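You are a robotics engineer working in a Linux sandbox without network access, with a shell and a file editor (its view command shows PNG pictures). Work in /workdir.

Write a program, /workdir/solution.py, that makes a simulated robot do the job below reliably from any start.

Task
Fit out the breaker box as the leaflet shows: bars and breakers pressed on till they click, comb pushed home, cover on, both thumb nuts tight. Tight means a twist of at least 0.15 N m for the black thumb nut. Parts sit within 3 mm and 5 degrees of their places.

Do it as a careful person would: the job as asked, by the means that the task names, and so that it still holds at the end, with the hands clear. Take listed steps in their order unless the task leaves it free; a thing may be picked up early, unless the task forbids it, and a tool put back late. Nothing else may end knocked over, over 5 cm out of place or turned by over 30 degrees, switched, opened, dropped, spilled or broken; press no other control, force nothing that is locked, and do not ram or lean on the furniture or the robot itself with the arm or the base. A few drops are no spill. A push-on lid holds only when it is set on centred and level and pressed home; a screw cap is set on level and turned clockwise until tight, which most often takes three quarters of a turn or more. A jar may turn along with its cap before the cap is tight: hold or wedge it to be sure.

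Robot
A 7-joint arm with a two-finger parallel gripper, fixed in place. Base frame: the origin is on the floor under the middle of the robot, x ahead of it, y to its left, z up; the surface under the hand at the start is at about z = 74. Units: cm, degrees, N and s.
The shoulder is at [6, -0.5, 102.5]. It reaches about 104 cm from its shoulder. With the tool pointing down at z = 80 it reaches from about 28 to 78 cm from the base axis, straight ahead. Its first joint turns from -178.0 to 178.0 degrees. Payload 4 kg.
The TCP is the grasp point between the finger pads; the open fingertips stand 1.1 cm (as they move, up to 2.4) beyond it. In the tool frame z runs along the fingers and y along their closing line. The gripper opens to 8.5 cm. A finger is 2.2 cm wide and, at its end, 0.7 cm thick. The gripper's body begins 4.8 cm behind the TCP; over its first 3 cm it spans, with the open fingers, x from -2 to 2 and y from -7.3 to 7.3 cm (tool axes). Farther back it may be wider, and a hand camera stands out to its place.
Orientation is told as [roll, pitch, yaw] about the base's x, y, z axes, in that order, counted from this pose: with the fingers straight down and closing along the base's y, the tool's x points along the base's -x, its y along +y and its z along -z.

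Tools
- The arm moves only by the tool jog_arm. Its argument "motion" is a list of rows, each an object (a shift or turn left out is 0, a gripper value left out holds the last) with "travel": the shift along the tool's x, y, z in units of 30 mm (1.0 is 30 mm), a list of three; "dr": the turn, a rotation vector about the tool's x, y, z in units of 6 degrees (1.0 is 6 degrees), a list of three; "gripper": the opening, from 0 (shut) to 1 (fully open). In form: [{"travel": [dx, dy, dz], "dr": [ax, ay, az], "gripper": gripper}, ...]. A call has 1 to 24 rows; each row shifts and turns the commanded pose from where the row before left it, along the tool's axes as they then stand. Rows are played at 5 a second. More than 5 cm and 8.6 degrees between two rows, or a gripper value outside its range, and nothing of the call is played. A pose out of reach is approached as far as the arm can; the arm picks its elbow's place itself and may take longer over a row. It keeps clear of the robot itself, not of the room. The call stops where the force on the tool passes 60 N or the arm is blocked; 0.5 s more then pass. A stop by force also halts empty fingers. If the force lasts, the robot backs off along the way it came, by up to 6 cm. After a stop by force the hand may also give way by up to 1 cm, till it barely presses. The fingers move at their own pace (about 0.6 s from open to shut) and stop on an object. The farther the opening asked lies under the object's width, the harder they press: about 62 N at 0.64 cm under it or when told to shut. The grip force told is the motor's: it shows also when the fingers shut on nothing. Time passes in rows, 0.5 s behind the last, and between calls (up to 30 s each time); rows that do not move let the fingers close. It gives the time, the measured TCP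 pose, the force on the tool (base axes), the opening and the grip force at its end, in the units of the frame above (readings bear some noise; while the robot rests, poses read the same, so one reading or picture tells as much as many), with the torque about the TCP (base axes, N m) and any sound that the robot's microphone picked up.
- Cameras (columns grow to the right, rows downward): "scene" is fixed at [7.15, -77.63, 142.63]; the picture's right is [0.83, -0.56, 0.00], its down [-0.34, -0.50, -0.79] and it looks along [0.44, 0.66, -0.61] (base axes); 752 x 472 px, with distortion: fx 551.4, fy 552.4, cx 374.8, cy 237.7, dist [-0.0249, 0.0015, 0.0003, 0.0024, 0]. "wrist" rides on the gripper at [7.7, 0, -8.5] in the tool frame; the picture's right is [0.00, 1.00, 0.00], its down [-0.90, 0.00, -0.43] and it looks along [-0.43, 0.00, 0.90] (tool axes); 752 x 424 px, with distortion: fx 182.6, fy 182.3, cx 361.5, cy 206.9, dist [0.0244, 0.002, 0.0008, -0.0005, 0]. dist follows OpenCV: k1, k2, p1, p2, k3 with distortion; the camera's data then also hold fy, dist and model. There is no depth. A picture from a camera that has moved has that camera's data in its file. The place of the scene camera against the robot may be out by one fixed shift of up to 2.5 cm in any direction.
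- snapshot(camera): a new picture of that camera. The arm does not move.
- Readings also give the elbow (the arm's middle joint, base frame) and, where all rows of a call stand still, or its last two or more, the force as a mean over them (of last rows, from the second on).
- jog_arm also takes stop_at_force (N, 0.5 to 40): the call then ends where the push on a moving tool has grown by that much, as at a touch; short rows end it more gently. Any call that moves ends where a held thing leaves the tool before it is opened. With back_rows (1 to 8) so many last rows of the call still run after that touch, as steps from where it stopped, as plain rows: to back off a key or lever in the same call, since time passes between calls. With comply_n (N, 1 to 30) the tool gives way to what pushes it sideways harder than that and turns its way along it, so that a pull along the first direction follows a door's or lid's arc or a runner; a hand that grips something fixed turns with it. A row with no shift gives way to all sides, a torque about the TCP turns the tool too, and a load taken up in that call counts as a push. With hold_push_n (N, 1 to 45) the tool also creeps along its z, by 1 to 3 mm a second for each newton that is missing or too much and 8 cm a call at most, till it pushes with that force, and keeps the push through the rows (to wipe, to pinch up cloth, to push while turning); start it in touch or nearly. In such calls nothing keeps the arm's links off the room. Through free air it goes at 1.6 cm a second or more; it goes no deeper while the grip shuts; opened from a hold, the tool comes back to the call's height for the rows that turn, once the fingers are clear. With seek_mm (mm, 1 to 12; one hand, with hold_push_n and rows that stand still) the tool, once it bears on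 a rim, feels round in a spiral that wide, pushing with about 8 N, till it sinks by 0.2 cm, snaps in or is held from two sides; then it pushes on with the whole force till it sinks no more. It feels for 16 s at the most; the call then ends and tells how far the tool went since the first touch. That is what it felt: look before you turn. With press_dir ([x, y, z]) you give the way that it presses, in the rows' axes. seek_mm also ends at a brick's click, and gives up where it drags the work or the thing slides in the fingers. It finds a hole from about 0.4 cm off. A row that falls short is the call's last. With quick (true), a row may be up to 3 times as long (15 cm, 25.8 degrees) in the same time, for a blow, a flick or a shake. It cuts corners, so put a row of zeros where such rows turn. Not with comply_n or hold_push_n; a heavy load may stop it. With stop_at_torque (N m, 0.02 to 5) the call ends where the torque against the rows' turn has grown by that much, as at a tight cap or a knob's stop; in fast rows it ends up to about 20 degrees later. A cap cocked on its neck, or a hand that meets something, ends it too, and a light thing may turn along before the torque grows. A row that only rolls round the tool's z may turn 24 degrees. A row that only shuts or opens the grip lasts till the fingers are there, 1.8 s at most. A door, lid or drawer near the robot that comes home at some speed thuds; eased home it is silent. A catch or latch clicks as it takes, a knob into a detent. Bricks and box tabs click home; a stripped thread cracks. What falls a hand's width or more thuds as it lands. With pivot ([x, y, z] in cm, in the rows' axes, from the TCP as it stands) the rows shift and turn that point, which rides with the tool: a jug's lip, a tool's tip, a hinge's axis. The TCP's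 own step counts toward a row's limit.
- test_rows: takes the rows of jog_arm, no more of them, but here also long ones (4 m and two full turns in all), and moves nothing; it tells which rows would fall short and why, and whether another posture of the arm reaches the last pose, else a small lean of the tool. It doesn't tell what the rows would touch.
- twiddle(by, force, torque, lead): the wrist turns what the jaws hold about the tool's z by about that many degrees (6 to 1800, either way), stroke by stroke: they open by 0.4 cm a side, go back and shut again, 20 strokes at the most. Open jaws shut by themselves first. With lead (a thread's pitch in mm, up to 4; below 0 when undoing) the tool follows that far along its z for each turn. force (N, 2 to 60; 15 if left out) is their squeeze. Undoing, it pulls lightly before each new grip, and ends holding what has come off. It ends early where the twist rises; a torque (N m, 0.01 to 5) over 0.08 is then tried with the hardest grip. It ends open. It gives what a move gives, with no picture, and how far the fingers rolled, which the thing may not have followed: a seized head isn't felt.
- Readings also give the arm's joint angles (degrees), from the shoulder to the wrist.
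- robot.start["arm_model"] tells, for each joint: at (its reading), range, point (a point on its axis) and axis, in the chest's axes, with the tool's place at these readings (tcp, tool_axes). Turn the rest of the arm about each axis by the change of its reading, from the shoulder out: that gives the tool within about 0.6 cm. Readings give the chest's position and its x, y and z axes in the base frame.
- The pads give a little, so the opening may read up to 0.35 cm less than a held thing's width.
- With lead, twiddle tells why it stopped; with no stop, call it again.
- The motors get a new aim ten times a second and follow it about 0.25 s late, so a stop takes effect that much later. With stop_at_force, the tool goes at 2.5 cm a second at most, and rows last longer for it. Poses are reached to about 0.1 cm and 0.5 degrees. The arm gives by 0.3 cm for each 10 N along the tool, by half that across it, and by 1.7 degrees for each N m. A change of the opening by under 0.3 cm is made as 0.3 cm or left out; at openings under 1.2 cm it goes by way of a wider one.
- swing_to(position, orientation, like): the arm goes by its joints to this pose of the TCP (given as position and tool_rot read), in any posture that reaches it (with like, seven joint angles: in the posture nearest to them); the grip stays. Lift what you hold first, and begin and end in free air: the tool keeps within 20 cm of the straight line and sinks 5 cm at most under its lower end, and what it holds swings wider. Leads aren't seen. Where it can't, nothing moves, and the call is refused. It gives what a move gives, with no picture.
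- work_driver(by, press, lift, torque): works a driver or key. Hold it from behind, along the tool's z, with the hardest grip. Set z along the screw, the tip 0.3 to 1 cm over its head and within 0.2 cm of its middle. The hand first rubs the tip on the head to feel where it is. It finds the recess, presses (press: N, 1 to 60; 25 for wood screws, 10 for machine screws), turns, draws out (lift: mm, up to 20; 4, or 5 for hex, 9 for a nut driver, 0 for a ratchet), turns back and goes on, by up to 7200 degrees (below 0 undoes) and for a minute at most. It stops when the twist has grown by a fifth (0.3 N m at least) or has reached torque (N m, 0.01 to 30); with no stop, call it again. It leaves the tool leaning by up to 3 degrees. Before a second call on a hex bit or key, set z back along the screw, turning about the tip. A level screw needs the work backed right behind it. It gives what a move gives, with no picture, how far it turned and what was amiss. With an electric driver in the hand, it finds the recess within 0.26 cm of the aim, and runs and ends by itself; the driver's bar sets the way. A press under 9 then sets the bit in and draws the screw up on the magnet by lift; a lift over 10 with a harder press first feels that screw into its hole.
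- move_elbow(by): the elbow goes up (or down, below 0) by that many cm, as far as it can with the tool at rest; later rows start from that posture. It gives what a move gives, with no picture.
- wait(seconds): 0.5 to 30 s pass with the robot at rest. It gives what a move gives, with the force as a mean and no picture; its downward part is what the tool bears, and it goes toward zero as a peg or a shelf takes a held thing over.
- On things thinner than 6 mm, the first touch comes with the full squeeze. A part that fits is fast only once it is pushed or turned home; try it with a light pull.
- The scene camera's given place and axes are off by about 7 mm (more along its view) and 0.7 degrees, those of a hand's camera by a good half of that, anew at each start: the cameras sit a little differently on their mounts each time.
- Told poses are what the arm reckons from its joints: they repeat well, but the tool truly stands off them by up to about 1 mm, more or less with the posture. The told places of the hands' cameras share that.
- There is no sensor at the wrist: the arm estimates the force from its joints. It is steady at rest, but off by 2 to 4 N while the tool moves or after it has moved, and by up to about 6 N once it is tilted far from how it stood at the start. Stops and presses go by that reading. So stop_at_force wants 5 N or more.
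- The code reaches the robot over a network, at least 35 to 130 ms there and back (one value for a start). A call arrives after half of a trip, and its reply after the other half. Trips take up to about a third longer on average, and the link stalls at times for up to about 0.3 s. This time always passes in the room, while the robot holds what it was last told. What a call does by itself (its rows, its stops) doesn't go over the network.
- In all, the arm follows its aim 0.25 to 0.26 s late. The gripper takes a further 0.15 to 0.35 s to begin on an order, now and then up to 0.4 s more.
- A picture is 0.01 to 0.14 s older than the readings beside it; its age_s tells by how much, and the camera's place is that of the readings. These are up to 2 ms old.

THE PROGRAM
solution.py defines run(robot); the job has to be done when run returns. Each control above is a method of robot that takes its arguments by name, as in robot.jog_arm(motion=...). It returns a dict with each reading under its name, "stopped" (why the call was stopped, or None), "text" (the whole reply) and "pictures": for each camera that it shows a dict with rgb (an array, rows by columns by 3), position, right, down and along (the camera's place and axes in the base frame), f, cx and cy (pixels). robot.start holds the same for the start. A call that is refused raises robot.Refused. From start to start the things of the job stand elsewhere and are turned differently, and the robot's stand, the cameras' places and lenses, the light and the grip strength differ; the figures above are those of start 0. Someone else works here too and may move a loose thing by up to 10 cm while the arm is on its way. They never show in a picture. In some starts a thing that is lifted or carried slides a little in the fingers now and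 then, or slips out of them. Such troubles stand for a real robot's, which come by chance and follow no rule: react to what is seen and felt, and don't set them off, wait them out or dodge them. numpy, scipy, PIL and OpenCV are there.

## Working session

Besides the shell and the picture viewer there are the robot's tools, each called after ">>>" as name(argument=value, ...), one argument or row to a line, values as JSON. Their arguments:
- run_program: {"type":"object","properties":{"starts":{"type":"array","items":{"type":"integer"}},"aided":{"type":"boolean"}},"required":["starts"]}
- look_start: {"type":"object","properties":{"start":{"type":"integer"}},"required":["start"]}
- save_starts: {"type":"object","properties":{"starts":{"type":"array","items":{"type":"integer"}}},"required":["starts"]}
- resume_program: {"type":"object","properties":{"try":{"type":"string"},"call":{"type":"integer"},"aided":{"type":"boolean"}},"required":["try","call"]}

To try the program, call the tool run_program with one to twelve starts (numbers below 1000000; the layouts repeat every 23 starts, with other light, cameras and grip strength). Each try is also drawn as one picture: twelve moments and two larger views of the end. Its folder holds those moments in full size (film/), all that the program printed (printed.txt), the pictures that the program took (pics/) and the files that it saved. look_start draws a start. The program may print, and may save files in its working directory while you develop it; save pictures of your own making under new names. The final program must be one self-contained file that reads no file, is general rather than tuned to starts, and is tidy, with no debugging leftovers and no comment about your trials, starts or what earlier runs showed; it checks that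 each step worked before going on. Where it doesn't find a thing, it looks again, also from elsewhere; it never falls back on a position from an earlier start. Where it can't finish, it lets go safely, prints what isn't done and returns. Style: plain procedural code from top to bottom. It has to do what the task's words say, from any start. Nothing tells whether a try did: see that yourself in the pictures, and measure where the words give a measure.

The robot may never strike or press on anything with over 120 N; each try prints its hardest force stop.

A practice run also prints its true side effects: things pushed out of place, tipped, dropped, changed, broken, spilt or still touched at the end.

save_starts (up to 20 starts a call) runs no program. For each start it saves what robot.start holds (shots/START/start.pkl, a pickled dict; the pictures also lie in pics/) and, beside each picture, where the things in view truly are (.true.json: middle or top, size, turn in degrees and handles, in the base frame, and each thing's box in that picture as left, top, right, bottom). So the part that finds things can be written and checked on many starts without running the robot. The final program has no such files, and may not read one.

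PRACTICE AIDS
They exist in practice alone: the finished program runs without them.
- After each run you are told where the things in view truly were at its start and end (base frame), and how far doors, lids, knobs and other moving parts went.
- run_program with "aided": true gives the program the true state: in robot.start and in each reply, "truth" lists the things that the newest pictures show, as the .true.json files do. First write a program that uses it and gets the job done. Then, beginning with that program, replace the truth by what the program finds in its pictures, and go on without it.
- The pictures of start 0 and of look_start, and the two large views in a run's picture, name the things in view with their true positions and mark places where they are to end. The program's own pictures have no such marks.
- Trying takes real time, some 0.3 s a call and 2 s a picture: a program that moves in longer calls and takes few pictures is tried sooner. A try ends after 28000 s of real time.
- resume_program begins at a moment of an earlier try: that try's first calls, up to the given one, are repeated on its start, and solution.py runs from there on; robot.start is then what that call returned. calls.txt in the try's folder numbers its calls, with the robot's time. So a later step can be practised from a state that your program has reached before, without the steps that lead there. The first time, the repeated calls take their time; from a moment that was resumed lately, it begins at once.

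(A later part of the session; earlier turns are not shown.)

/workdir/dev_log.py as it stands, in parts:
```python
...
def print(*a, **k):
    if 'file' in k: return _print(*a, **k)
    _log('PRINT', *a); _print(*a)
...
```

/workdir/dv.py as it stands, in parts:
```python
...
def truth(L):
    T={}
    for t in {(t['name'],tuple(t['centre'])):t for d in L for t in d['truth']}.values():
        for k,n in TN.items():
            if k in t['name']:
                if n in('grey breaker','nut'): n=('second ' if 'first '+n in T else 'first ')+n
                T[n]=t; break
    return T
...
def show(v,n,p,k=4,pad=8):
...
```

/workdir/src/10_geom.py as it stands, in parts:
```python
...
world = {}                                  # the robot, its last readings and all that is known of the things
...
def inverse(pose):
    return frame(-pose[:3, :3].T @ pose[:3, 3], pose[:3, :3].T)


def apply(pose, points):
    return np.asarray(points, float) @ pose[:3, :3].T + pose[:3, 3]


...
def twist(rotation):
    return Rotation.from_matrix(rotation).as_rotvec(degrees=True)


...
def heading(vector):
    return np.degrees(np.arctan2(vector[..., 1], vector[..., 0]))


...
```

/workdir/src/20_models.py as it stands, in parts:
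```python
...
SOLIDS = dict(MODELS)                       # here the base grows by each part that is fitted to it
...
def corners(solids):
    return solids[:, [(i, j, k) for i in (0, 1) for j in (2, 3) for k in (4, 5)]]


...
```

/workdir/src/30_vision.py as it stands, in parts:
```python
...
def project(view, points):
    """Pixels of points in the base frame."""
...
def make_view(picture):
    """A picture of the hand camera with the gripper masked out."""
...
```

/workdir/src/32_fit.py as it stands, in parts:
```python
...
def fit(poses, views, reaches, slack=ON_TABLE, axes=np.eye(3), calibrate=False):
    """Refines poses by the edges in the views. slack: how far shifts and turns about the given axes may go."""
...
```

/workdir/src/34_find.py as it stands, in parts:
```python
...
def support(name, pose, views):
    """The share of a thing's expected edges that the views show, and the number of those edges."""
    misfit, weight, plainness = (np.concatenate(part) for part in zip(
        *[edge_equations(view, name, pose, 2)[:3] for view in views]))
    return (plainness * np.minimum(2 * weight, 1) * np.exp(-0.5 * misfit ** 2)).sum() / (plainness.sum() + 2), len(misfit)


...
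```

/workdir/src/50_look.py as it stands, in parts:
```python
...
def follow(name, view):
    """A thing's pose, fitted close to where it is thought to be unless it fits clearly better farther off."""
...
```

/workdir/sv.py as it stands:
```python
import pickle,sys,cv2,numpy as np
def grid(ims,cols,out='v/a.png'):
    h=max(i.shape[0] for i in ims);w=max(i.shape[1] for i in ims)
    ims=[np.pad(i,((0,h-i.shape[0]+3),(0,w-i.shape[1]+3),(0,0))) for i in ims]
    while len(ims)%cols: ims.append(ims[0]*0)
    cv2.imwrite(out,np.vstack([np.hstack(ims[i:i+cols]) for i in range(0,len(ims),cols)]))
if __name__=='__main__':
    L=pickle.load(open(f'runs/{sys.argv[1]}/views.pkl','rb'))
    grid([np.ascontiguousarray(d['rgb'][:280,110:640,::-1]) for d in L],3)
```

```bash
cd /workdir && cut -c1-230 runs/023_start29/log.txt | grep -v ' find '
```

```text
   2     9 unwind [-30.   20.9  -0.4  77.9   0.2  81.3   3.3]
  24    40 SEARCH ['blue bar', 'green bar', 'main switch', 'earth leakage unit', 'white breaker', 'first grey breaker', 'second grey breaker', 'black breaker', 'comb', 'cover', 'first nut', 'second nut']
  45    64 survey 43.8 67.8 mount 0.44 0.27 -0.24 /0.6 -0.4 0.2
  45    64 ===== blue bar
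  47    64 GRIP blue bar w2.2 at 45 25 77 t20 r62 > 51 52 77 t15 r89
  51    83 look#14 True blue bar q0.59/20 d[0.51 -0.00 -0.14 /-0.0 -0.9 -0.0] err[0.10 -0.36 -0.00 -0]
  53    88 lower 2.94 F -2 1 -0 xy 0.01 0.09
  54    88 PRINT Trying again: the fingers missed the blue bar
  55    90 SEARCH ['blue bar']
  66    99 GRIP blue bar w2.2 at 45 25 77 t20 r62 > 47 50 77 t15 r59
  70   107 look#18 True blue bar q0.59/19 d[0.38 0.00 -0.22 /0.0 -1.7 0.0] err[0.14 -0.17 -0.00 -1]
  72   113 lower -0.01 F 0 0 0 xy -0.06 0.03
  73   114 shut 2.36
  77   119 look#19 True blue bar* q0.63/51 d[0.35 -0.30 -0.11 /-1.5 -0.9 -2.6] err[0.31 -0.33 0.16 1]
  78   124 lower 0.53 F -1 -1 2 xy 0.06 0.01
  82   128 GRIP blue bar w5.6 at 46 49 76 t55 r-32 > 48 50 76 t35 r89
  86   136 look#20 True blue bar q0.73/51 d[-0.44 -0.00 0.40 /-0.0 -0.7 0.0] err[-0.15 0.03 -0.00 -1]
  88   143 lower -0.06 F 0 2 2 xy -0.03 0.02
  89   145 shut 5.59
  93   152 look#21 True blue bar* q0.60/17 d[0.00 -0.11 0.14 /5.5 0.1 0.0] err[0.24 -0.16 0.48 -0]
  94   157 lower 0.70 F 0 0 1 xy 0.03 0.00
  94   157 PRINT Trying again: the place for the blue bar was not free
  99   165 look#22 True blue bar* q0.89/19 d[0.00 0.06 -0.18 /-0.3 0.4 -0.1] err[-0.13 0.10 -0.08 -1]
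 100   170 lower 0.14 F 0 1 3 xy -0.01 0.04
 104   173 GRIP blue bar w5.6 at 48 51 76 t55 r103 > 50 49 76 t35 r30
 109   183 look#23 True blue bar q0.64/49 d[-0.05 -0.00 -0.85 /-0.0 -0.8 0.0] err[0.62 -0.27 -0.00 -1]
 111   183 GRIP blue bar w5.6 at 48 51 76 t55 r103 > 51 49 76 t35 r1
 115   188 look#24 True blue bar q0.67/49 d[-0.00 -0.00 0.02 /-0.0 0.4 0.0] err[0.61 -0.26 -0.00 -0]
 117   196 lower 0.01 F 0 1 2 xy -0.03 0.01
 118   197 shut 5.59
 122   204 look#25 True blue bar* q0.83/71 d[-0.00 0.39 -0.19 /0.1 0.2 -0.2] err[-0.15 -0.15 -0.61 0]
 123   209 lower -0.02 F 1 -1 2 xy -0.04 0.02
 127   212 GRIP blue bar w1.4 at 52 50 77 t0 r-89 > seat t0 r88
 132   219 look#26 True blue bar q0.66/78 d[0.21 -0.28 0.00 /-0.0 -0.0 -4.6] err[-0.10 0.25 0.00 -1]
 134   225 lower -0.07 F -1 -0 1 xy 0.05 0.00
 135   226 shut 1.39
 140   235 look#27 True blue bar* q0.63/54 d[0.32 0.06 -0.09 /-0.3 -0.3 -1.2] err[0.12 -0.61 -0.06 -1] | base q0.76/215 d[0.40 -0.00 0.00 /-0.0 0.0 0.2] err[0.08 -0.11 -0.00 -0]
 142   240 lower 0.02 F 0 0 -0 xy 0.01 -0.01
 144   241 look#28 True blue bar* q0.67/52 d[0.00 0.01 0.00 /0.0 0.0 -0.1] err[0.16 -0.61 -0.07 -1] | base q0.61/427 d[0.09 0.07 0.00 /-0.0 0.0 0.1] err[0.15 -0.19 -0.00 0]
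 148   246 lower 0.58 F -0 -0 -0 xy 0.03 -0.01
 149   249 rub z 0.01 F -2 -1 6
 156   257 press False sank 0.21 F -6 -3 20 at -4.48 6.37 1.19 /0.1 -0.2 0.0
 160   262 lower 0.46 F -0 -0 3 xy 0.05 0.03
 161   265 rub z -0.03 F -3 -2 6
 164   268 heard snap F [-13.6, -2.8, 34.1]
 165   270 press True sank 0.23 F -7 -2 13 at -4.06 6.19 1.01 /-0.0 -1.0 -0.2
 167   272 ===== green bar
 169   272 GRIP green bar w5.6 at 49 44 76 t0 r79 > 49 46 76 t0 r-88
 173   280 look#29 True green bar q0.77/71 d[0.18 -0.00 0.44 /0.0 -1.1 -0.0] err[0.26 -0.26 -0.00 -1]
 175   286 lower -0.05 F -1 0 1 xy -0.05 0.01
 176   288 shut 5.59
 180   296 look#30 True green bar* q0.85/87 d[-0.01 -0.24 0.34 /0.4 0.0 0.0] err[-0.47 0.50 -0.20 -1]
 181   300 lower -0.01 F 0 -1 0 xy 0.00 -0.07
 185   303 GRIP green bar w5.6 at 48 47 76 t55 r-89 > 49 46 76 t35 r92
 189   308 look#31 True green bar q0.75/49 d[0.01 -0.00 -0.38 /-0.0 0.2 0.0] err[-0.19 0.33 -0.00 0]
 191   315 lower -0.08 F 0 0 2 xy 0.02 -0.01
 192   317 shut 5.59
 197   326 look#32 True green bar* q0.56/51 d[-0.00 0.01 -0.02 /-0.0 0.0 0.0] err[0.08 -0.10 0.43 -0]
 198   331 lower 0.52 F 1 -0 1 xy 0.07 0.05
 202   334 GRIP green bar w1.4 at 50 44 77 t0 r3 > seat t0 r-84
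 207   341 look#33 True green bar q0.88/78 d[-0.23 0.07 -0.00 /0.0 0.0 -0.6] err[-0.16 -0.21 -0.00 -1]
 209   346 lower 0.03 F -1 0 0 xy 0.00 -0.04
 210   348 shut 1.39
 215   356 look#34 True green bar* q0.75/51 d[-0.06 0.01 0.32 /0.3 0.1 -0.8] err[0.01 0.40 0.29 -1] | base q0.80/260 d[-0.61 0.01 -0.00 /0.0 -0.0 -0.6] err[0.13 0.41 -0.00 -0]
 217   361 lower -0.06 F -1 -1 0 xy -0.09 0.02
 219   362 look#35 True green bar* q0.65/53 d[0.01 0.04 -0.00 /-0.0 -0.0 0.2] err[0.02 0.41 0.27 -1] | base q0.70/361 d[-0.05 -0.02 -0.00 /0.0 -0.0 0.0] err[0.11 0.46 -0.00 -0]
 223   367 lower 0.87 F -1 0 1 xy -0.08 -0.04
 227   372 lower 0.93 F -4 2 -0 xy -0.07 0.18
 231   376 lower 1.01 F -1 -1 2 xy 0.02 -0.05
 232   377 PRINT Trying again: the green bar did not click
 237   384 look#36 True green bar* q0.67/59 d[-0.15 -0.02 -0.43 /0.1 1.0 0.1] err[-0.48 -0.11 -0.15 -0]
 238   389 lower 0.02 F -1 0 2 xy -0.02 0.02
 242   392 GRIP green bar w1.4 at 55 -16 77 t0 r31 > seat t0 r-85
 246   394 look#37 True green bar q0.86/78 d[0.16 -0.00 -0.00 /-0.0 -0.0 -0.5] err[-0.29 -0.06 -0.00 -1]
 248   400 lower 0.01 F -1 1 1 xy 0.01 0.02
 249   401 shut 1.39
 253   408 look#38 True green bar* q0.67/56 d[-0.01 0.01 0.00 /-0.0 -0.0 -0.1] err[0.06 0.28 0.01 -0] | base q0.82/297 d[0.09 0.06 -0.00 /0.0 -0.0 -0.1] err[0.18 0.37 -0.00 -1]
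 255   413 lower -0.03 F -1 -0 2 xy -0.02 -0.03
 257   414 look#39 True green bar* q0.62/46 d[-0.02 -0.01 0.00 /0.0 -0.1 0.1] err[0.01 0.34 0.02 -0] | base q0.65/359 d[-0.09 -0.01 -0.00 /0.0 0.0 -0.0] err[0.16 0.46 -0.00 -1]
 261   419 lower 0.59 F -4 -2 -0 xy -0.10 -0.08
 262   421 rub z -0.05 F -4 -2 2
 264   424 heard snap F [-13.7, -1.4, 24.0]
 265   425 press True sank 0.11 F -10 -2 12 at 3.55 6.13 1.23 /-0.0 0.0 0.1
 268   432 END real 1369 cpu 38
```

```bash
cd /workdir && cat dv.py; grep -h survey runs/023_start*/log.txt; python3 - <<'E'
import pickle
L=pickle.load(open('runs/023_start29/looks.pkl','rb'))['looks']
print(L[3]['pic']); print(L[3]['truth'][0]); print(L[3]['world']['tcp'])
E
head -30 runs/023_start29/joints.txt | cut -c1-170
```

```text
import pickle,glob,sys,time
from sv import grid
for f in sorted(glob.glob('src/[1-8]*.py')): exec(compile(open(f).read(),f,'exec'))
world.update(mount=np.eye(4),poses={},front=36,foot=84,held=None,plans=0,links=(42.07,31.44,30.95),shoulder=np.array([6,0,102.47]),width=8.5)
def mk(s):
    world['tcp']=s['tcp']; world['width']=s['width']; return make_view(s)
TN={'base':'base','cover':'cover','comb':'comb','blue':'blue bar','green':'green bar','red':'main switch','leak':'earth leakage unit','white':'white breaker','black b':'black breaker','grey':'grey breaker','nut':'nut'}
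def truth(L):
    T={}
    for t in {(t['name'],tuple(t['centre'])):t for d in L for t in d['truth']}.values():
        for k,n in TN.items():
            if k in t['name']:
                if n in('grey breaker','nut'): n=('second ' if 'first '+n in T else 'first ')+n
                T[n]=t; break
    return T
centre=middle_of
def show(v,n,p,k=4,pad=8):
    e=expected_edges(v,SOLIDS[n],p,bodies_but(n))
    if not len(e['pixels']): return np.zeros((9,9,3),np.uint8)
    off,st=find_edges(v,e,2); lo=np.maximum(e['pixels'].min(0).astype(int)-pad,0); hi=e['pixels'].max(0).astype(int)+pad
    im=cv2.resize(np.ascontiguousarray(v['rgb'][lo[1]:hi[1],lo[0]:hi[0],::-1]),None,fx=k,fy=k,interpolation=cv2.INTER_CUBIC)
    im=cv2.LUT(im,(255*(np.arange(256)/255)**0.7).astype(np.uint8))
    for q,o,s in zip(e['pixels'],off,st): cv2.circle(im,tuple(np.round((q-lo+.5)*k-.5).astype(int)),1,(0,255,0) if s>.1 and abs(o)<.8 else (0,0,255) if s>.1 else (255,0,255),-1)
    return im
  45    60 survey 43.5 68.1 mount 0.46 0.20 0.12 /0.0 0.1 0.0
  45    61 survey 48.9 73.8 mount -0.18 0.44 1.08 /-0.2 -0.2 0.2
  45    64 survey 43.8 67.8 mount 0.44 0.27 -0.24 /0.6 -0.4 0.2
  45    67 survey 48.6 73.5 mount -0.15 0.12 -0.37 /-0.1 0.4 -0.2
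  45    63 survey 57.9 82.5 mount 0.27 -0.06 -0.43 /0.1 -0.1 -0.0
  45    64 survey 53.4 78.3 mount 0.26 0.01 0.57 /-0.0 -0.3 0.2
{'position': array([ 54.81,   0.29, 105.07]), 'right': array([-1.0e+00, -7.0e-04, -1.9e-03]), 'down': array([-0.0014,  0.902 ,  0.4318]), 'along': array([ 0.0014,  0.4318, -0.902 ]), 'f': 182.6, 'cx': 361.5, 'cy': 206.9, 'fy': 182.3, 'dist': array([ 0.0244,  0.002 ,  0.0008, -0.0005,  0.    ]), 'model': 'radial', 'age_s': 0.103}
{'name': 'breaker box base', 'centre': [56.8, 0.0, 77.8], 'size': [22.0, 16.0, 7.6], 'yaw': -87.0, 'tilt': 0, 'foot_top_z': [74.0, 81.5]}
[[ 1.74532571e-03 -9.99996959e-01  1.74227954e-03  5.47500000e+01]
 [-9.99996954e-01 -1.74227954e-03  1.74836922e-03  7.97000000e+00]
 [-1.74532837e-03 -1.74532571e-03 -9.99996954e-01  9.65600000e+01]
 [ 0.00000000e+00  0.00000000e+00  0.00000000e+00  1.00000000e+00]]
1 jog_arm 1 1.3 [35.24, -22.76, 108.36] [-0.1, -0.1, 0.1] [-24.5, 7.9, 16.0, 91.2, -2.2, 81.1, -139.2] [0.0, 0.0, 0.0] 8.52
2 swing_to 0 9.3 [46.05, -22.74, 106.05] [0.0, -0.1, 153.7] [-30.0, 20.9, -0.4, 77.9, 0.2, 81.3, 3.3] [-1.3, 0.3, 0.6] 8.52
3 jog_arm 5 10.8 [53.73, -30.11, 107.75] [0.2, 15.0, -179.9] [-41.0, 26.3, -6.5, 68.7, -5.9, 72.9, 36.8] [-0.9, 0.9, -0.4] 8.52
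4 wait 0 11.9 [53.68, -30.07, 107.81] [0.3, 15.2, 180.0] [-41.0, 26.1, -6.4, 68.9, -6.0, 72.7, 36.6] [-0.4, 1.0, -0.3] 8.52
6 jog_arm 8 15.1 [53.76, -0.05, 107.74] [0.1, 15.2, 179.9] [-10.0, 12.6, -12.4, 88.6, 3.6, 63.9, -3.1] [-0.8, 0.6, 1.0] 8.52
7 wait 0 16.1 [53.76, -0.05, 107.75] [0.1, 15.2, 179.9] [-10.0, 12.6, -12.4, 88.6, 3.7, 63.9, -3.1] [-0.7, 0.6, 1.0] 8.52
9 jog_arm 8 18.5 [53.81, 29.92, 107.71] [0.0, 15.1, -180.0] [27.5, 27.0, -16.1, 68.5, 17.8, 74.4, -44.3] [0.0, -0.7, -0.7] 8.52
10 wait 0 19.6 [53.8, 29.88, 107.75] [-0.2, 15.2, -179.9] [27.3, 26.9, -16.2, 68.8, 17.7, 74.1, -44.2] [0.2, -0.1, -0.8] 8.52
12 jog_arm 14 24.2 [54.71, 7.94, 96.4] [-0.1, -0.1, 90.1] [12.1, 28.7, 4.7, 83.8, -2.5, 67.5, -96.8] [1.0, 1.0, 0.7] 8.52
13 wait 0 25.3 [54.75, 7.97, 96.56] [-0.1, -0.1, 90.1] [12.1, 28.7, 4.7, 83.6, -2.5, 67.7, -96.9] [0.5, 0.4, 0.0] 8.52
15 jog_arm 3 27.4 [54.73, 8.04, 86.66] [-0.2, -0.1, 90.1] [11.3, 35.4, 3.3, 92.2, -2.5, 52.3, -97.0] [-2.3, -0.3, -0.5] 8.52
16 wait 0 28.5 [54.73, 8.04, 86.63] [-0.1, -0.1, 90.1] [11.3, 35.4, 3.3, 92.2, -2.5, 52.3, -97.0] [-2.3, -0.3, -0.5] 8.52
18 jog_arm 24 34.1 [54.77, -5.17, 86.55] [0.1, -0.1, -115.9] [-29.1, 41.3, -38.1, 91.9, 29.3, 57.1, 45.7] [-0.3, 1.9, 0.3] 8.52
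19 jog_arm 4 35.5 [54.73, -7.36, 86.6] [0.0, -0.1, -90.0] [-34.7, 43.7, -44.4, 91.2, 34.3, 59.5, 70.3] [-0.9, 1.4, 1.2] 8.52
20 wait 0 36.5 [54.73, -7.36, 86.58] [0.0, -0.2, -90.1] [-34.6, 43.7, -44.3, 91.2, 34.3, 59.5, 70.2] [-0.7, 1.6, 1.5] 8.52
22 jog_arm 3 38.6 [54.78, -7.41, 96.45] [-0.1, 0.0, -90.1] [-36.2, 37.1, -48.0, 82.2, 27.9, 73.1, 75.7] [-1.6, 0.2, 0.9] 8.52
23 wait 0 39.7 [54.77, -7.41, 96.47] [-0.1, 0.0, -90.1] [-36.2, 37.1, -48.0, 82.2, 27.9, 73.1, 75.7] [-1.7, 0.2, 0.9] 8.52
25 jog_arm 18 45.6 [48.11, -43.99, 93.02] [0.0, 13.0, -179.9] [-65.8, 43.3, -28.2, 70.7, 11.0, 60.8, 41.4] [-0.4, 0.6, -0.3] 8.52
26 wait 0 46.7 [48.11, -43.98, 93.0] [0.0, 13.0, -179.9] [-65.8, 43.3, -28.2, 70.7, 11.0, 60.8, 41.4] [-0.5, 0.5, -0.3] 8.52
28 jog_arm 4 49.0 [48.14, -28.58, 93.01] [0.0, 13.0, 180.0] [-59.3, 30.1, -30.2, 95.2, 10.1, 47.6, 27.9] [-0.1, -0.5, 1.8] 8.52
29 wait 0 50.1 [48.15, -28.58, 93.02] [0.1, 13.0, -180.0] [-59.3, 30.1, -30.2, 95.2, 10.1, 47.6, 27.9] [-0.1, -0.5, 1.8] 8.52
31 jog_arm 4 51.8 [48.13, -13.02, 93.05] [0.3, 13.0, 179.9] [-42.8, 20.4, -29.3, 109.7, 10.1, 40.1, 8.9] [-1.3, -1.2, 0.4] 8.52
32 wait 0 52.9 [48.14, -13.07, 93.03] [0.1, 13.0, 179.9] [-43.0, 20.5, -29.4, 109.6, 10.0, 40.1, 9.1] [-1.2, -1.0, 0.2] 8.52
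34 jog_arm 4 54.6 [48.18, 2.51, 93.04] [0.0, 13.1, 179.9] [-19.4, 17.7, -29.2, 113.4, 16.4, 39.0, -19.4] [0.2, -0.2, -0.2] 8.52
35 wait 0 55.7 [48.15, 2.43, 92.99] [-0.1, 13.0, 179.8] [-19.6, 17.7, -29.3, 113.5, 16.2, 39.0, -19.2] [0.3, -0.1, -0.2] 8.52
37 jog_arm 4 57.3 [48.18, 17.94, 93.02] [0.0, 13.0, -180.0] [6.1, 22.7, -27.8, 106.1, 24.5, 44.8, -47.2] [0.4, 0.0, 0.0] 8.52
38 wait 0 58.3 [48.18, 17.91, 93.02] [-0.2, 13.0, -179.9] [5.9, 22.6, -27.9, 106.2, 24.3, 44.6, -46.9] [0.6, -0.1, 0.3] 8.52
40 jog_arm 4 59.9 [48.19, 33.41, 93.02] [0.0, 13.0, -180.0] [27.9, 32.9, -24.4, 88.7, 27.9, 55.0, -62.9] [0.4, -0.1, 0.8] 8.52
41 wait 0 61.0 [48.14, 33.37, 93.05] [-0.2, 13.0, -179.9] [27.7, 32.7, -24.5, 89.0, 27.8, 54.7, -62.7] [0.2, 0.3, 1.0] 8.52
43 jog_arm 4 62.7 [48.15, 48.98, 93.08] [-0.2, 12.9, -179.9] [44.1, 47.7, -22.8, 59.9, 29.5, 69.9, -68.0] [1.1, 0.3, 0.8] 8.52
```

```bash
cd /workdir && cat >> dv.py <<'E'
def load(run):
    L=pickle.load(open(f'runs/{run}/looks.pkl','rb'))['looks']
    for l in L:
        im=np.zeros((424,752,3),np.uint8); im[:320]=cv2.imdecode(l['png'],1); l['pic']['rgb']=im
    return L
def enter(l):
    world.update({k:(dict(v) if isinstance(v,dict) else list(v) if isinstance(v,list) else v) for k,v in l['world'].items()}); SOLIDS['base']=l['base']
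    return make_view(l['pic'])
def r_(v,n=2): return ' '.join(f"{x:.{n}f}" for x in np.ravel(v))
def six(p): return r_(p[:3,3])+' /'+r_(twist(p[:3,:3]),2)
E
cat > c1.py <<'E'
from dv import *
for run in sys.argv[1:]:
    L=load(run); w=L[14]['world']; T=truth(L[:14])
    V=[]
    for l in L[:14]:
        l['world'].update(front=w['front'],foot=w['foot']); V.append(enter(l))
    world.update(mount=w['mount'].copy(),poses=dict(w['poses']))
    print(run,'survey mount',six(world['mount']))
    tb=np.array(T['base']['centre'][:2])
    def per():
        for i,v in enumerate(V):
            p=fit({'base':world['poses']['base']},[v],(7,4,2,2))['base']; q,e=support('base',p,[v])
            if e>60: print('  ',i,r_(p[:2,3]-tb),f'{heading(p[:3,0])-T["base"]["yaw"]:.2f} q{q:.2f}/{e}',end=' |')
        print()
    per()
    for it in range(3):
        world['poses'].update(fit({'base':world['poses']['base']},V[:7],(6,3,2,2),calibrate=True)); print(' again',six(world['mount']),r_(world['poses']['base'][:2,3]-tb))
    per()
    for it in range(2):
        world['poses'].update(fit(world['poses'],V,(3,2,2),calibrate=True)); print(' all',six(world['mount']),r_(world['poses']['base'][:2,3]-tb))
    per()
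E
export OMP_NUM_THREADS=1 OPENBLAS_NUM_THREADS=1; python3 c1.py 023_start29 & python3 c1.py 023_start26 > /tmp/o2; wait; cat /tmp/o2
```

```text
023_start29 survey mount 0.44 0.27 -0.24 /0.63 -0.36 0.19
   0 0.08 -0.04 -0.32 q0.69/161 |   1 -0.06 0.07 -0.21 q0.88/114 |   2 -0.17 0.23 -0.44 q0.87/148 |   3 0.09 0.21 -0.33 q0.83/296 |   4 0.07 0.31 -0.18 q0.89/400 |   5 0.10 -0.44 -0.32 q0.83/485 |   6 0.04 -0.36 -0.34 q0.88/299 |   7 0.02 -0.14 -0.33 q0.78/195 |   8 -0.08 -0.15 -0.08 q0.75/397 |   9 -0.15 -0.06 -0.19 q0.85/301 |   10 -0.22 -0.00 -0.32 q0.84/348 |   11 -0.28 0.08 -0.29 q0.76/416 |   12 -0.40 0.30 -0.36 q0.68/335 |   13 -0.53 0.50 -0.82 q0.74/138 |
 again 0.35 -0.27 -0.53 /0.05 -0.07 0.02 0.09 -0.06
 again 0.34 -0.29 -0.54 /0.01 -0.07 0.01 0.09 -0.06
 again 0.34 -0.29 -0.54 /0.01 -0.07 0.01 0.09 -0.06
   0 0.11 -0.10 -0.23 q0.70/162 |   1 0.07 -0.04 -0.04 q0.90/113 |   2 0.09 -0.07 -0.10 q0.93/176 |   3 0.08 -0.06 -0.11 q0.83/290 |   4 0.09 -0.04 -0.00 q0.90/403 |   5 0.10 -0.05 0.09 q0.82/487 |   6 0.05 -0.06 0.03 q0.88/297 |   7 0.15 -0.17 -0.25 q0.75/195 |   8 0.10 -0.17 0.01 q0.76/396 |   9 0.10 -0.06 -0.01 q0.87/303 |   10 0.12 -0.02 0.01 q0.81/347 |   11 0.15 -0.06 0.04 q0.80/426 |   12 0.11 -0.09 0.11 q0.75/342 |   13 0.07 -0.02 -0.13 q0.73/135 |
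 all 0.40 -0.27 -0.51 /0.04 -0.17 -0.05 0.09 -0.05
 all 0.40 -0.26 -0.51 /0.05 -0.17 -0.05 0.09 -0.05
   0 0.08 -0.04 -0.12 q0.70/163 |   1 0.07 -0.01 0.01 q0.90/113 |   2 0.11 -0.00 -0.01 q0.92/169 |   3 0.09 -0.05 -0.11 q0.83/293 |   4 0.08 -0.02 0.02 q0.90/402 |   5 0.11 -0.07 0.08 q0.82/488 |   6 0.04 -0.07 0.02 q0.88/296 |   7 0.11 -0.07 -0.11 q0.76/195 |   8 0.08 -0.12 0.06 q0.77/398 |   9 0.09 -0.04 0.03 q0.86/301 |   10 0.11 -0.02 0.01 q0.81/347 |   11 0.14 -0.04 0.05 q0.80/423 |   12 0.10 -0.01 0.07 q0.73/343 |   13 0.06 0.12 -0.29 q0.74/138 |
023_start26 survey mount -0.18 0.44 1.08 /-0.20 -0.24 0.19
   0 -0.08 -0.33 -0.08 q0.82/163 |   1 -0.09 -0.21 0.08 q0.88/123 |   2 -0.08 -0.23 0.15 q0.86/113 |   3 -0.10 -0.28 -0.05 q0.86/327 |   4 -0.07 -0.26 -0.07 q0.87/513 |   5 -0.06 -0.26 -0.02 q0.83/455 |   6 -0.12 -0.27 -0.08 q0.84/265 |   7 -0.05 -0.21 -0.08 q0.73/310 |   8 -0.07 -0.27 -0.08 q0.70/440 |   9 -0.08 -0.25 -0.07 q0.82/404 |   10 -0.07 -0.27 0.01 q0.79/368 |   11 -0.06 -0.30 -0.02 q0.77/377 |   12 -0.06 -0.29 0.13 q0.79/179 |
 again -0.18 0.44 1.08 /-0.18 -0.24 0.19 -0.07 -0.27
 again -0.18 0.44 1.09 /-0.18 -0.24 0.19 -0.07 -0.27
 again -0.18 0.44 1.08 /-0.18 -0.24 0.19 -0.07 -0.27
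   0 -0.07 -0.33 -0.08 q0.82/163 |   1 -0.09 -0.21 0.11 q0.88/123 |   2 -0.08 -0.23 0.15 q0.86/113 |   3 -0.10 -0.28 -0.05 q0.86/327 |   4 -0.07 -0.26 -0.07 q0.87/513 |   5 -0.06 -0.26 -0.02 q0.83/456 |   6 -0.12 -0.27 -0.08 q0.84/265 |   7 -0.05 -0.22 -0.09 q0.73/310 |   8 -0.07 -0.27 -0.08 q0.71/441 |   9 -0.08 -0.25 -0.07 q0.82/404 |   10 -0.07 -0.27 0.00 q0.79/368 |   11 -0.06 -0.30 -0.03 q0.78/377 |   12 -0.06 -0.29 0.14 q0.79/179 |
 all -0.17 0.46 1.14 /-0.12 -0.27 0.18 -0.08 -0.26
 all -0.17 0.46 1.15 /-0.12 -0.27 0.18 -0.08 -0.26
   0 -0.06 -0.27 -0.08 q0.81/161 |   1 -0.08 -0.20 0.14 q0.89/123 |   2 -0.07 -0.24 0.15 q0.86/113 |   3 -0.11 -0.26 -0.03 q0.86/329 |   4 -0.08 -0.25 -0.07 q0.86/513 |   5 -0.06 -0.27 -0.04 q0.82/462 |   6 -0.13 -0.29 -0.11 q0.85/266 |   7 -0.06 -0.25 -0.09 q0.75/317 |   8 -0.09 -0.29 -0.07 q0.71/447 |   9 -0.10 -0.26 -0.06 q0.83/404 |   10 -0.09 -0.25 0.00 q0.81/368 |   11 -0.08 -0.24 -0.05 q0.76/377 |   12 -0.08 -0.20 0.15 q0.82/178 |
```

```bash
cd /workdir && export OMP_NUM_THREADS=1 OPENBLAS_NUM_THREADS=1; (python3 c1.py 023_start23 023_start43 > /tmp/o1 & python3 c1.py 023_start44 023_start32 > /tmp/o2; wait); cat /tmp/o1 /tmp/o2 | grep -v '|' ; cut -c1-200 runs/023_start43/log.txt | grep -v ' find ' | tail -n +4
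```

```text
023_start23 survey mount 0.46 0.20 0.12 /0.04 0.07 0.04
 again 0.46 0.20 0.12 /0.05 0.07 0.04 -0.07 0.01
 again 0.46 0.20 0.12 /0.05 0.07 0.04 -0.07 0.01
 again 0.46 0.20 0.12 /0.05 0.07 0.04 -0.07 0.01
 all 0.48 0.19 0.13 /0.03 0.03 0.01 -0.07 0.01
 all 0.48 0.19 0.13 /0.03 0.03 0.02 -0.07 0.01
023_start43 survey mount 0.27 -0.06 -0.43 /0.05 -0.06 -0.04
 again 0.27 -0.06 -0.44 /0.04 -0.07 -0.04 -0.05 -0.02
 again 0.27 -0.06 -0.44 /0.04 -0.07 -0.04 -0.05 -0.02
 again 0.27 -0.06 -0.44 /0.04 -0.07 -0.04 -0.05 -0.02
 all 0.28 -0.09 -0.34 /0.06 -0.09 -0.03 -0.06 -0.02
 all 0.28 -0.09 -0.34 /0.06 -0.09 -0.03 -0.06 -0.02
023_start44 survey mount 0.26 0.01 0.57 /-0.00 -0.34 0.19
 again 0.26 0.01 0.57 /0.01 -0.35 0.19 0.00 0.02
 again 0.26 0.01 0.57 /0.01 -0.34 0.19 0.00 0.02
 again 0.26 0.02 0.57 /0.01 -0.34 0.19 0.00 0.02
 all 0.27 -0.01 0.60 /-0.03 -0.36 0.20 0.01 0.01
 all 0.27 -0.01 0.60 /-0.03 -0.36 0.20 0.01 0.01
023_start32 survey mount -0.15 0.12 -0.37 /-0.08 0.38 -0.18
 again -0.15 0.12 -0.37 /-0.08 0.39 -0.18 0.05 0.03
 again -0.15 0.11 -0.37 /-0.08 0.39 -0.18 0.05 0.03
 again -0.15 0.12 -0.37 /-0.08 0.39 -0.18 0.05 0.03
 all -0.15 0.17 -0.31 /0.05 0.37 -0.16 0.05 0.02
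 all -0.15 0.17 -0.31 /0.04 0.37 -0.16 0.05 0.02
  45    63 ===== blue bar
  45    63 GRIP base w3.5 at 73 -14 77 t0 r101 > 73 -14 77 t0 r101
  49    79 look#14 True base q0.75/490 d[-0.01 0.01 0.00 /0.0 0.0 -0.1] err[-0.04 -0.01 -0.00 0]
  51    84 lower -0.01 F 2 2 2 xy 0.00 -0.03
  52    86 shut 3.47
  57    93 GRIP blue bar w5.6 at 66 33 76 t0 r-17 > 65 32 76 t0 r109
  61   101 look#15 True blue bar q0.72/55 d[0.00 -0.00 -0.03 /-0.0 0.4 -0.0] err[-0.06 -0.02 -0.00 -0]
  63   106 lower -0.11 F 1 2 3 xy 0.04 -0.01
  64   108 shut 5.61
  68   115 look#16 True blue bar* q0.74/92 d[0.00 -0.38 -0.25 /-3.0 -0.1 -0.2] err[0.15 -0.20 -0.34 -0]
  69   120 lower -0.07 F 1 1 1 xy 0.00 0.04
  73   123 GRIP blue bar w5.6 at 63 33 76 t55 r107 > 63 32 76 t35 r-27
  77   127 look#17 True blue bar q0.64/49 d[0.07 -0.00 0.29 /-0.0 0.7 -0.0] err[-0.02 -0.06 -0.00 1]
  79   135 lower -0.07 F 1 2 1 xy -0.02 0.02
  80   136 shut 5.61
  84   144 look#18 True blue bar* q0.50/70 d[-0.00 0.06 -0.02 /-0.2 0.0 0.0] err[0.01 0.04 0.01 0]
  85   149 lower 0.12 F 0 1 4 xy -0.00 -0.01
  89   152 GRIP blue bar w1.4 at 64 32 77 t0 r63 > seat t0 r-82
  94   159 look#19 True blue bar q0.62/78 d[-0.15 0.02 0.00 /0.0 0.0 -0.0] err[-0.07 -0.05 0.00 -0]
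  96   165 lower -0.07 F 1 1 3 xy -0.03 -0.01
  97   166 shut 1.39
 102   178 look#20 True blue bar* q0.23/38 d[-0.64 -0.05 0.24 /0.4 -0.7 -1.0] err[-0.09 0.79 0.21 -1] | base q0.72/479 d[0.05 -0.19 0.00 /-0.0 -0.0 0.1] err[-0.15 -0.04 0.00 0]
 104   183 lower -0.05 F 3 1 2 xy -0.13 0.02
 106   184 look#21 True blue bar* q0.35/43 d[-0.01 -0.01 0.00 /0.0 -0.0 -0.1] err[-0.03 0.80 0.23 -1] | base q0.72/577 d[-0.02 0.02 0.00 /-0.0 0.0 0.2] err[-0.13 -0.02 0.00 1]
 110   189 lower 0.98 F 1 0 2 xy 0.06 -0.03
 114   194 lower 1.00 F 2 1 1 xy 0.09 0.02
 118   198 lower 0.97 F 1 1 1 xy 0.05 -0.01
 119   199 PRINT Trying again: the blue bar did not click
 124   205 look#22 True blue bar* q0.63/57 d[0.53 0.00 -0.44 /0.1 1.1 0.4] err[-0.17 0.25 -0.20 -0]
 125   210 lower 0.05 F 1 1 2 xy -0.05 -0.03
 129   214 GRIP blue bar w1.4 at 64 31 77 t0 r79 > seat t0 r98
 134   222 look#23 True blue bar q0.43/69 d[0.09 -0.06 0.00 /0.0 -0.0 1.3] err[-0.09 0.20 0.00 0]
 136   227 lower 0.00 F 0 0 -1 xy -0.03 -0.05
 137   228 shut 1.39
 141   234 SEARCH ['second grey breaker']
 171   265 look#24 False 
 174   272 look#35 True blue bar* q0.61/45 d[0.00 0.00 0.00 /0.0 0.0 0.0] err[0.01 -0.12 0.07 0] | base q0.77/236 d[0.01 0.01 0.00 /-0.0 0.0 -0.0] err[-0.13 -0.09 0.00 0]
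 176   277 lower 0.05 F 1 1 2 xy 0.03 0.01
 178   278 look#36 True blue bar* q0.54/53 d[-0.01 0.01 -0.00 /-0.0 -0.0 -0.0] err[0.00 -0.16 0.05 0] | base q0.49/430 d[-0.04 0.01 0.00 /-0.0 0.0 0.3] err[-0.12 -0.05 0.01 0]
 182   283 lower 0.65 F 0 2 2 xy 0.05 -0.07
 183   286 rub z -0.02 F -0 1 5
 185   288 heard snap F [-9.3, 1.2, 22.3]
 186   289 press True sank 0.15 F -5 0 12 at -4.44 6.34 1.28 /0.5 0.1 0.2
 188   292 ===== green bar
 190   292 GRIP green bar w5.6 at 73 22 76 t15 r-11 > 65 30 76 t15 r95
 194   300 look#37 True green bar q0.78/24 d[0.03 -0.00 0.18 /0.0 -0.3 -0.0] err[-0.06 0.06 0.00 -0]
 196   305 lower 0.02 F 2 1 3 xy 0.09 0.05
 197   307 shut 5.61
 201   314 look#38 True green bar* q0.81/14 d[0.01 0.00 -0.15 /12.8 0.5 0.4] err[0.09 -0.10 -0.22 0]
 202   319 lower 0.06 F 1 -1 4 xy 0.03 -0.00
 206   322 GRIP green bar w5.6 at 64 32 76 t55 r-87 > 65 34 76 t35 r108
 211   332 look#39 True green bar q0.56/51 d[0.09 -0.00 0.06 /0.0 -0.2 0.0] err[-0.05 0.01 -0.00 -0]
 213   340 lower 0.06 F 0 0 1 xy 0.01 0.01
 214   342 shut 5.61
 219   351 look#40 True green bar* q0.90/19 d[0.00 0.05 0.07 /7.7 -0.0 -0.1] err[0.16 -0.12 0.14 -0]
 220   356 lower 0.32 F -2 1 4 xy 0.06 0.06
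 224   360 GRIP green bar w1.4 at 66 32 77 t0 r19 > seat t0 r-76
 229   367 look#41 True green bar q0.88/69 d[-0.11 0.12 -0.00 /0.0 -0.0 0.3] err[-0.12 -0.09 -0.00 0]
 231   372 lower -0.04 F -0 1 1 xy -0.02 -0.08
 232   373 shut 1.39
 237   383 look#42 True green bar* q0.68/48 d[0.17 -0.01 0.11 /-0.1 -0.8 -1.2] err[-0.02 -0.00 0.07 -1] | base q0.77/285 d[-0.08 -0.04 0.00 /-0.0 -0.0 0.1] err[-0.16 0.03 0.01 1]
 239   387 lower -0.03 F 0 2 2 xy 0.01 -0.05
 241   388 look#43 True green bar* q0.44/41 d[-0.01 0.01 0.00 /-0.0 -0.0 0.0] err[0.00 0.04 0.11 -1] | base q0.71/372 d[-0.00 0.00 0.00 /-0.0 -0.0 0.0] err[-0.16 0.03 0.01 1]
 245   393 lower 0.61 F 2 0 2 xy 0.02 -0.01
 246   396 rub z -0.01 F 1 0 5
 249   400 heard snap F [-9.9, 2.2, 30.9]
 250   401 press True sank 0.12 F -3 1 16 at 3.52 6.35 1.28 /0.2 -0.3 -0.0
 253   407 END real 1323 cpu 30
```

```bash
cd /workdir && cat > lk.py <<'E'
"""lk.py run:idx[:name] ... -> v/a.png : picture with the expected edges before | after follow"""
from dv import *
ims=[]; cache={}
for a in sys.argv[1:]:
    if a.startswith('k='): K=float(a[2:]); continue
    if a.startswith('c='): C=int(a[2:]); continue
    run,i,*n=a.split(':'); L=cache.get(run) or cache.setdefault(run,load(run)); l=L[int(i)]; v=enter(l)
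    n=n[0] if n else world['held'] or l['asked'][0]
    if n=='all': ims.append(np.ascontiguousarray(v['rgb'][:320,:,::-1])); continue
    n=[k for k in world['poses'] if n in k][0]
    p0=world['poses'][n]; p,q,e=follow(n,v); print(a,n,'q0 %.2f/%d'%support(n,p0,[v]),f'q {q:.2f}/{e}',six(inverse(p0)@p))
    ims+= [show(v,n,p0,globals().get('K',4),14),show(v,n,p,globals().get('K',4),14)]
grid(ims,globals().get('C',4))
E
cat sv.py | head -20; export OMP_NUM_THREADS=1 OPENBLAS_NUM_THREADS=1; python3 lk.py 023_start43:20 023_start43:21 023_start43:35 023_start43:42 023_start43:16 023_start43:38 023_start43:24:"second grey" 023_start43:23
```

```text
import pickle,sys,cv2,numpy as np
def grid(ims,cols,out='v/a.png'):
    h=max(i.shape[0] for i in ims);w=max(i.shape[1] for i in ims)
    ims=[np.pad(i,((0,h-i.shape[0]+3),(0,w-i.shape[1]+3),(0,0))) for i in ims]
    while len(ims)%cols: ims.append(ims[0]*0)
    cv2.imwrite(out,np.vstack([np.hstack(ims[i:i+cols]) for i in range(0,len(ims),cols)]))
if __name__=='__main__':
    L=pickle.load(open(f'runs/{sys.argv[1]}/views.pkl','rb'))
    grid([np.ascontiguousarray(d['rgb'][:280,110:640,::-1]) for d in L],3)
023_start43:20 blue bar q0 0.25/36 q 0.31/44 -0.64 -0.05 0.24 /0.44 -0.66 -0.98
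023_start43:21 blue bar q0 0.34/46 q 0.30/40 -0.01 -0.01 0.00 /0.00 -0.04 -0.10
023_start43:35 blue bar q0 0.61/45 q 0.61/46 0.00 0.00 0.00 /0.00 0.01 0.01
023_start43:42 green bar q0 0.43/34 q 0.65/51 0.17 -0.01 0.11 /-0.10 -0.75 -1.23
023_start43:16 blue bar q0 0.54/94 q 0.74/92 0.00 -0.38 -0.25 /-3.04 -0.11 -0.24
023_start43:38 green bar q0 0.50/60 q 0.81/14 0.01 0.00 -0.15 /12.80 0.52 0.42
023_start43:24:second grey second grey breaker q0 0.22/118 q 0.21/120 -0.05 -0.03 -0.00 /0.00 -0.00 0.72
023_start43:23 blue bar q0 0.40/69 q 0.43/69 0.09 -0.06 0.00 /0.00 -0.00 1.31
```

View /workdir/v/a.png

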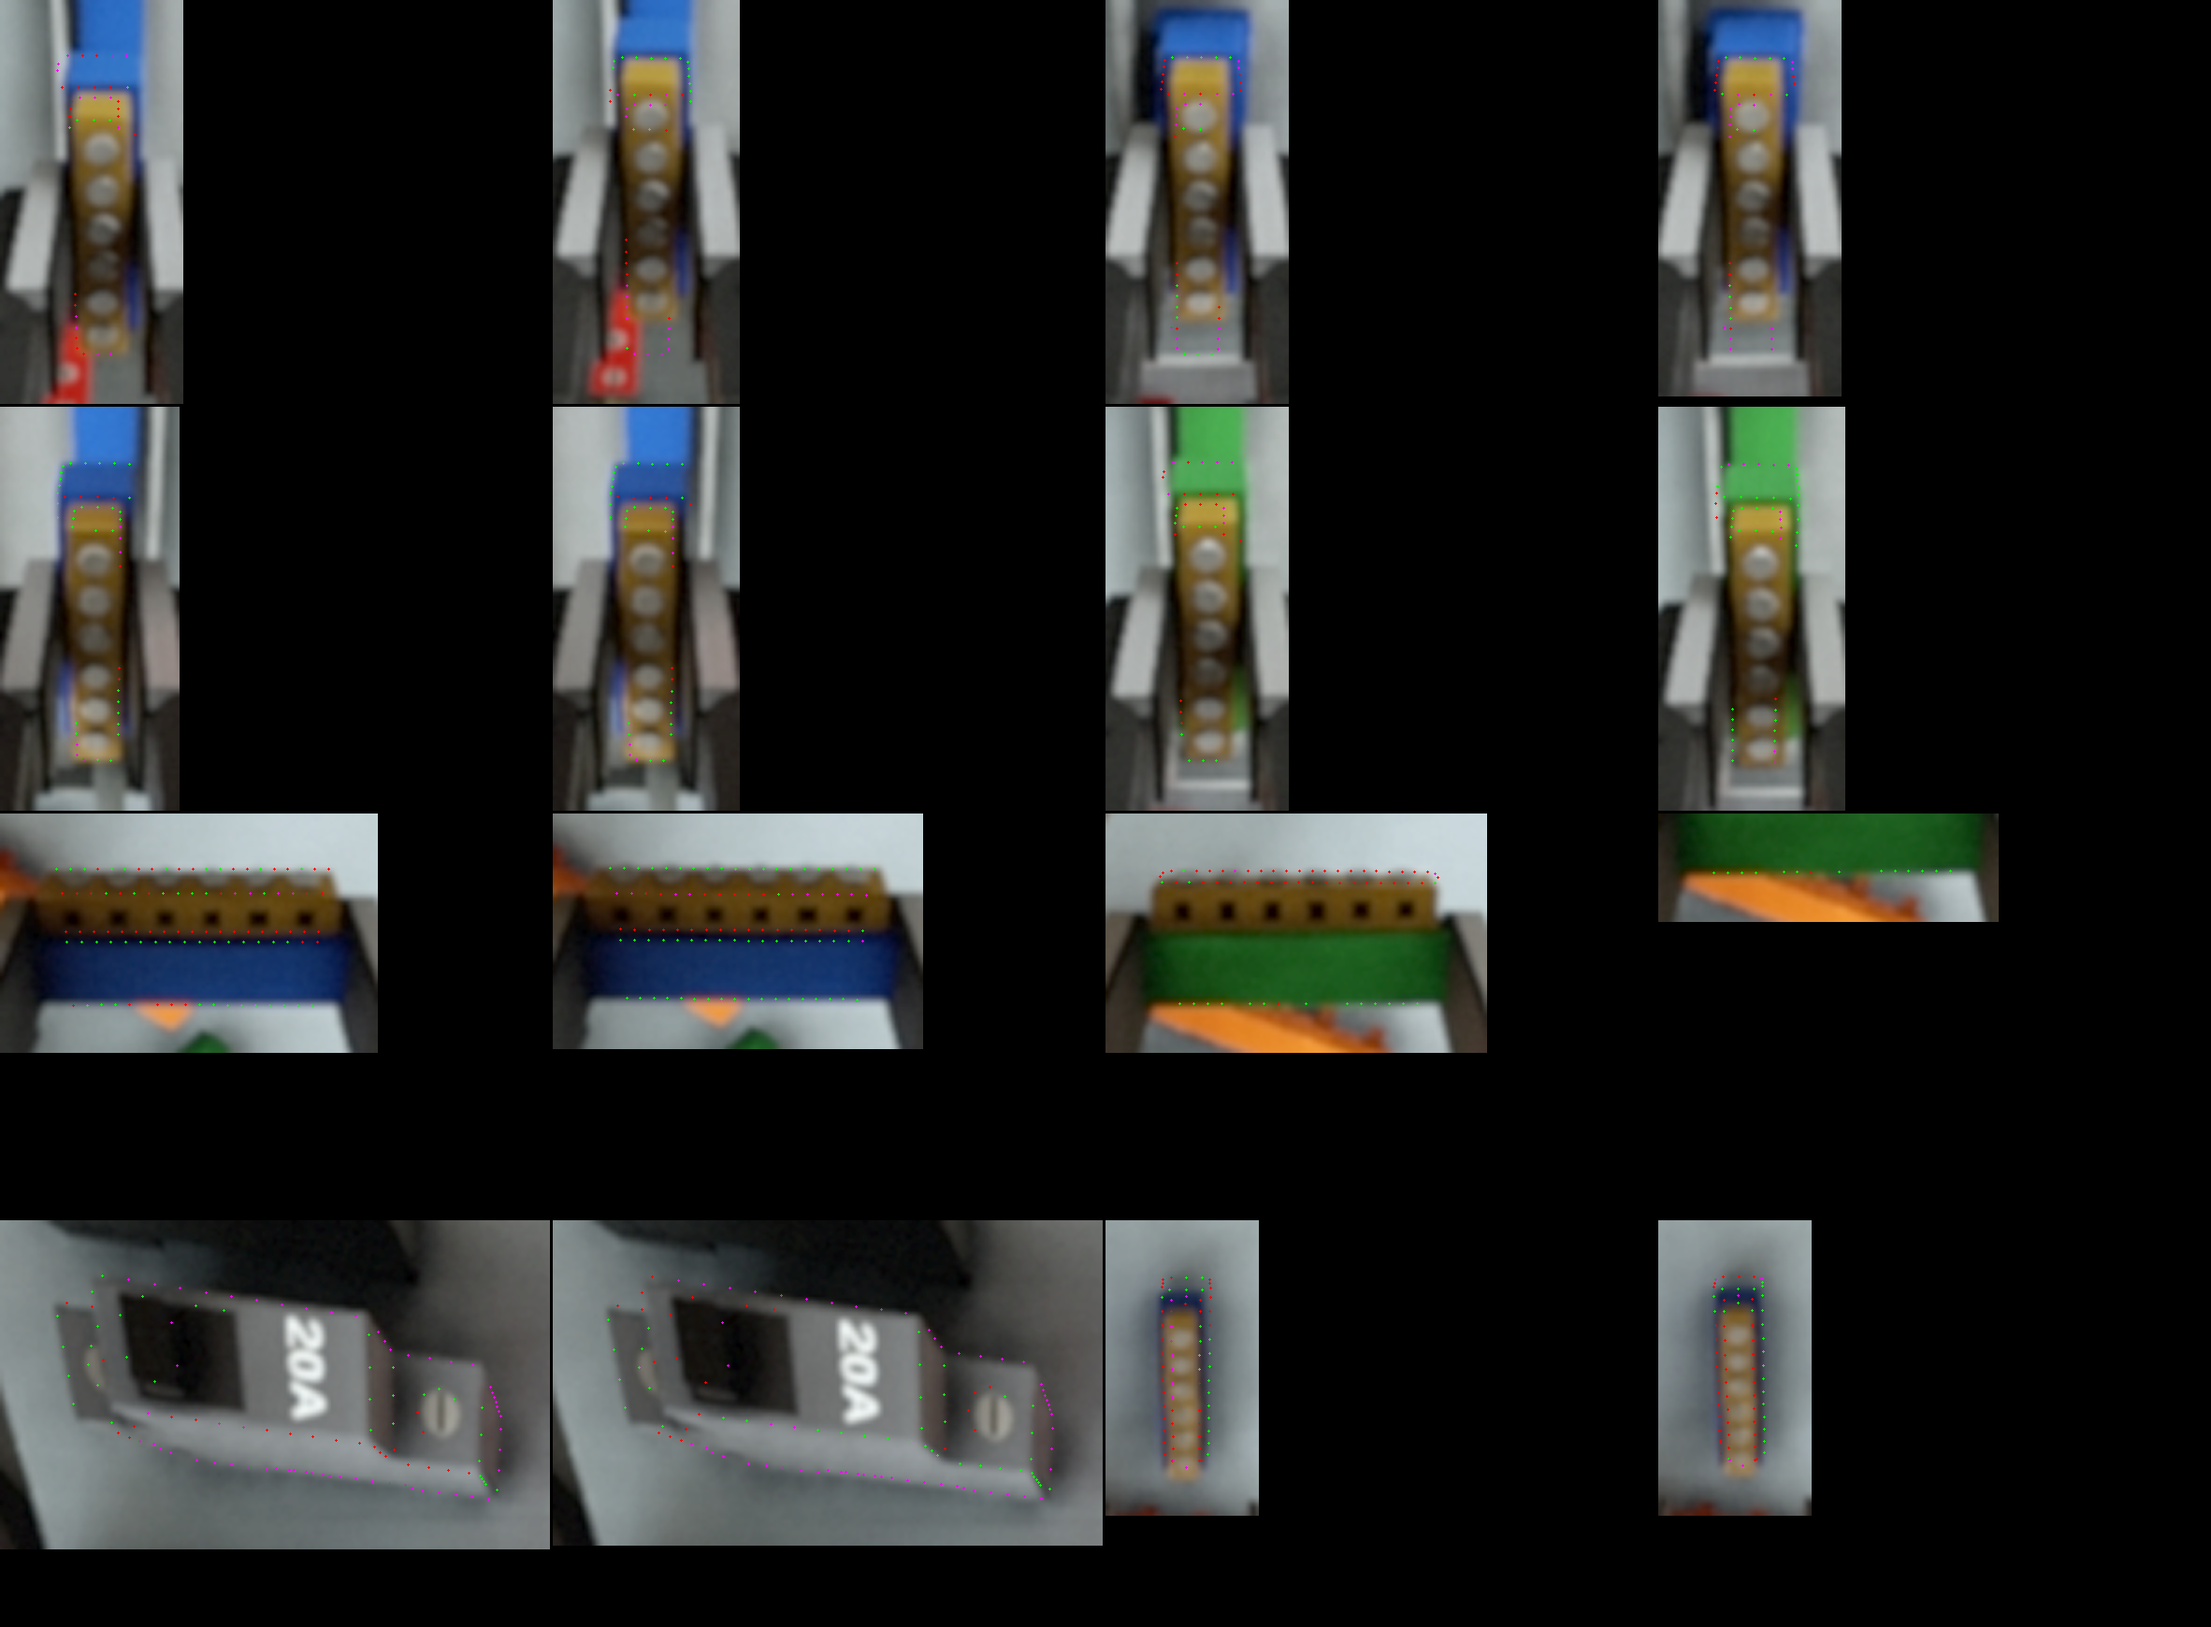

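```bash
cd /workdir && export OMP_NUM_THREADS=1 OPENBLAS_NUM_THREADS=1; cat > /tmp/z.py <<'E'
from dv import *
ims=[]
for run,idx in (('023_start26',(15,16,17,19,22)),('023_start32',(15,17,19)),('023_start23',(15,17,19,22))):
    L=load(run)
    for i in idx:
        v=enter(L[i]); n=world['held'] or L[i]['asked'][0]; px=project(v,apply(world['poses'][n],corners(SOLIDS[n]).reshape(-1,3))); c=px.mean(0).astype(int)
        im=v['rgb'][max(c[1]-50,0):c[1]+50,c[0]-50:c[0]+50,::-1]; im=cv2.resize(np.ascontiguousarray(im),None,fx=4.5,fy=4.5,interpolation=cv2.INTER_CUBIC); ims.append(cv2.LUT(im,(255*(np.arange(256)/255)**0.65).astype(np.uint8)))
grid(ims,4)
E
cp /tmp/z.py z.py; python3 z.py
```

```text
(no output)
```

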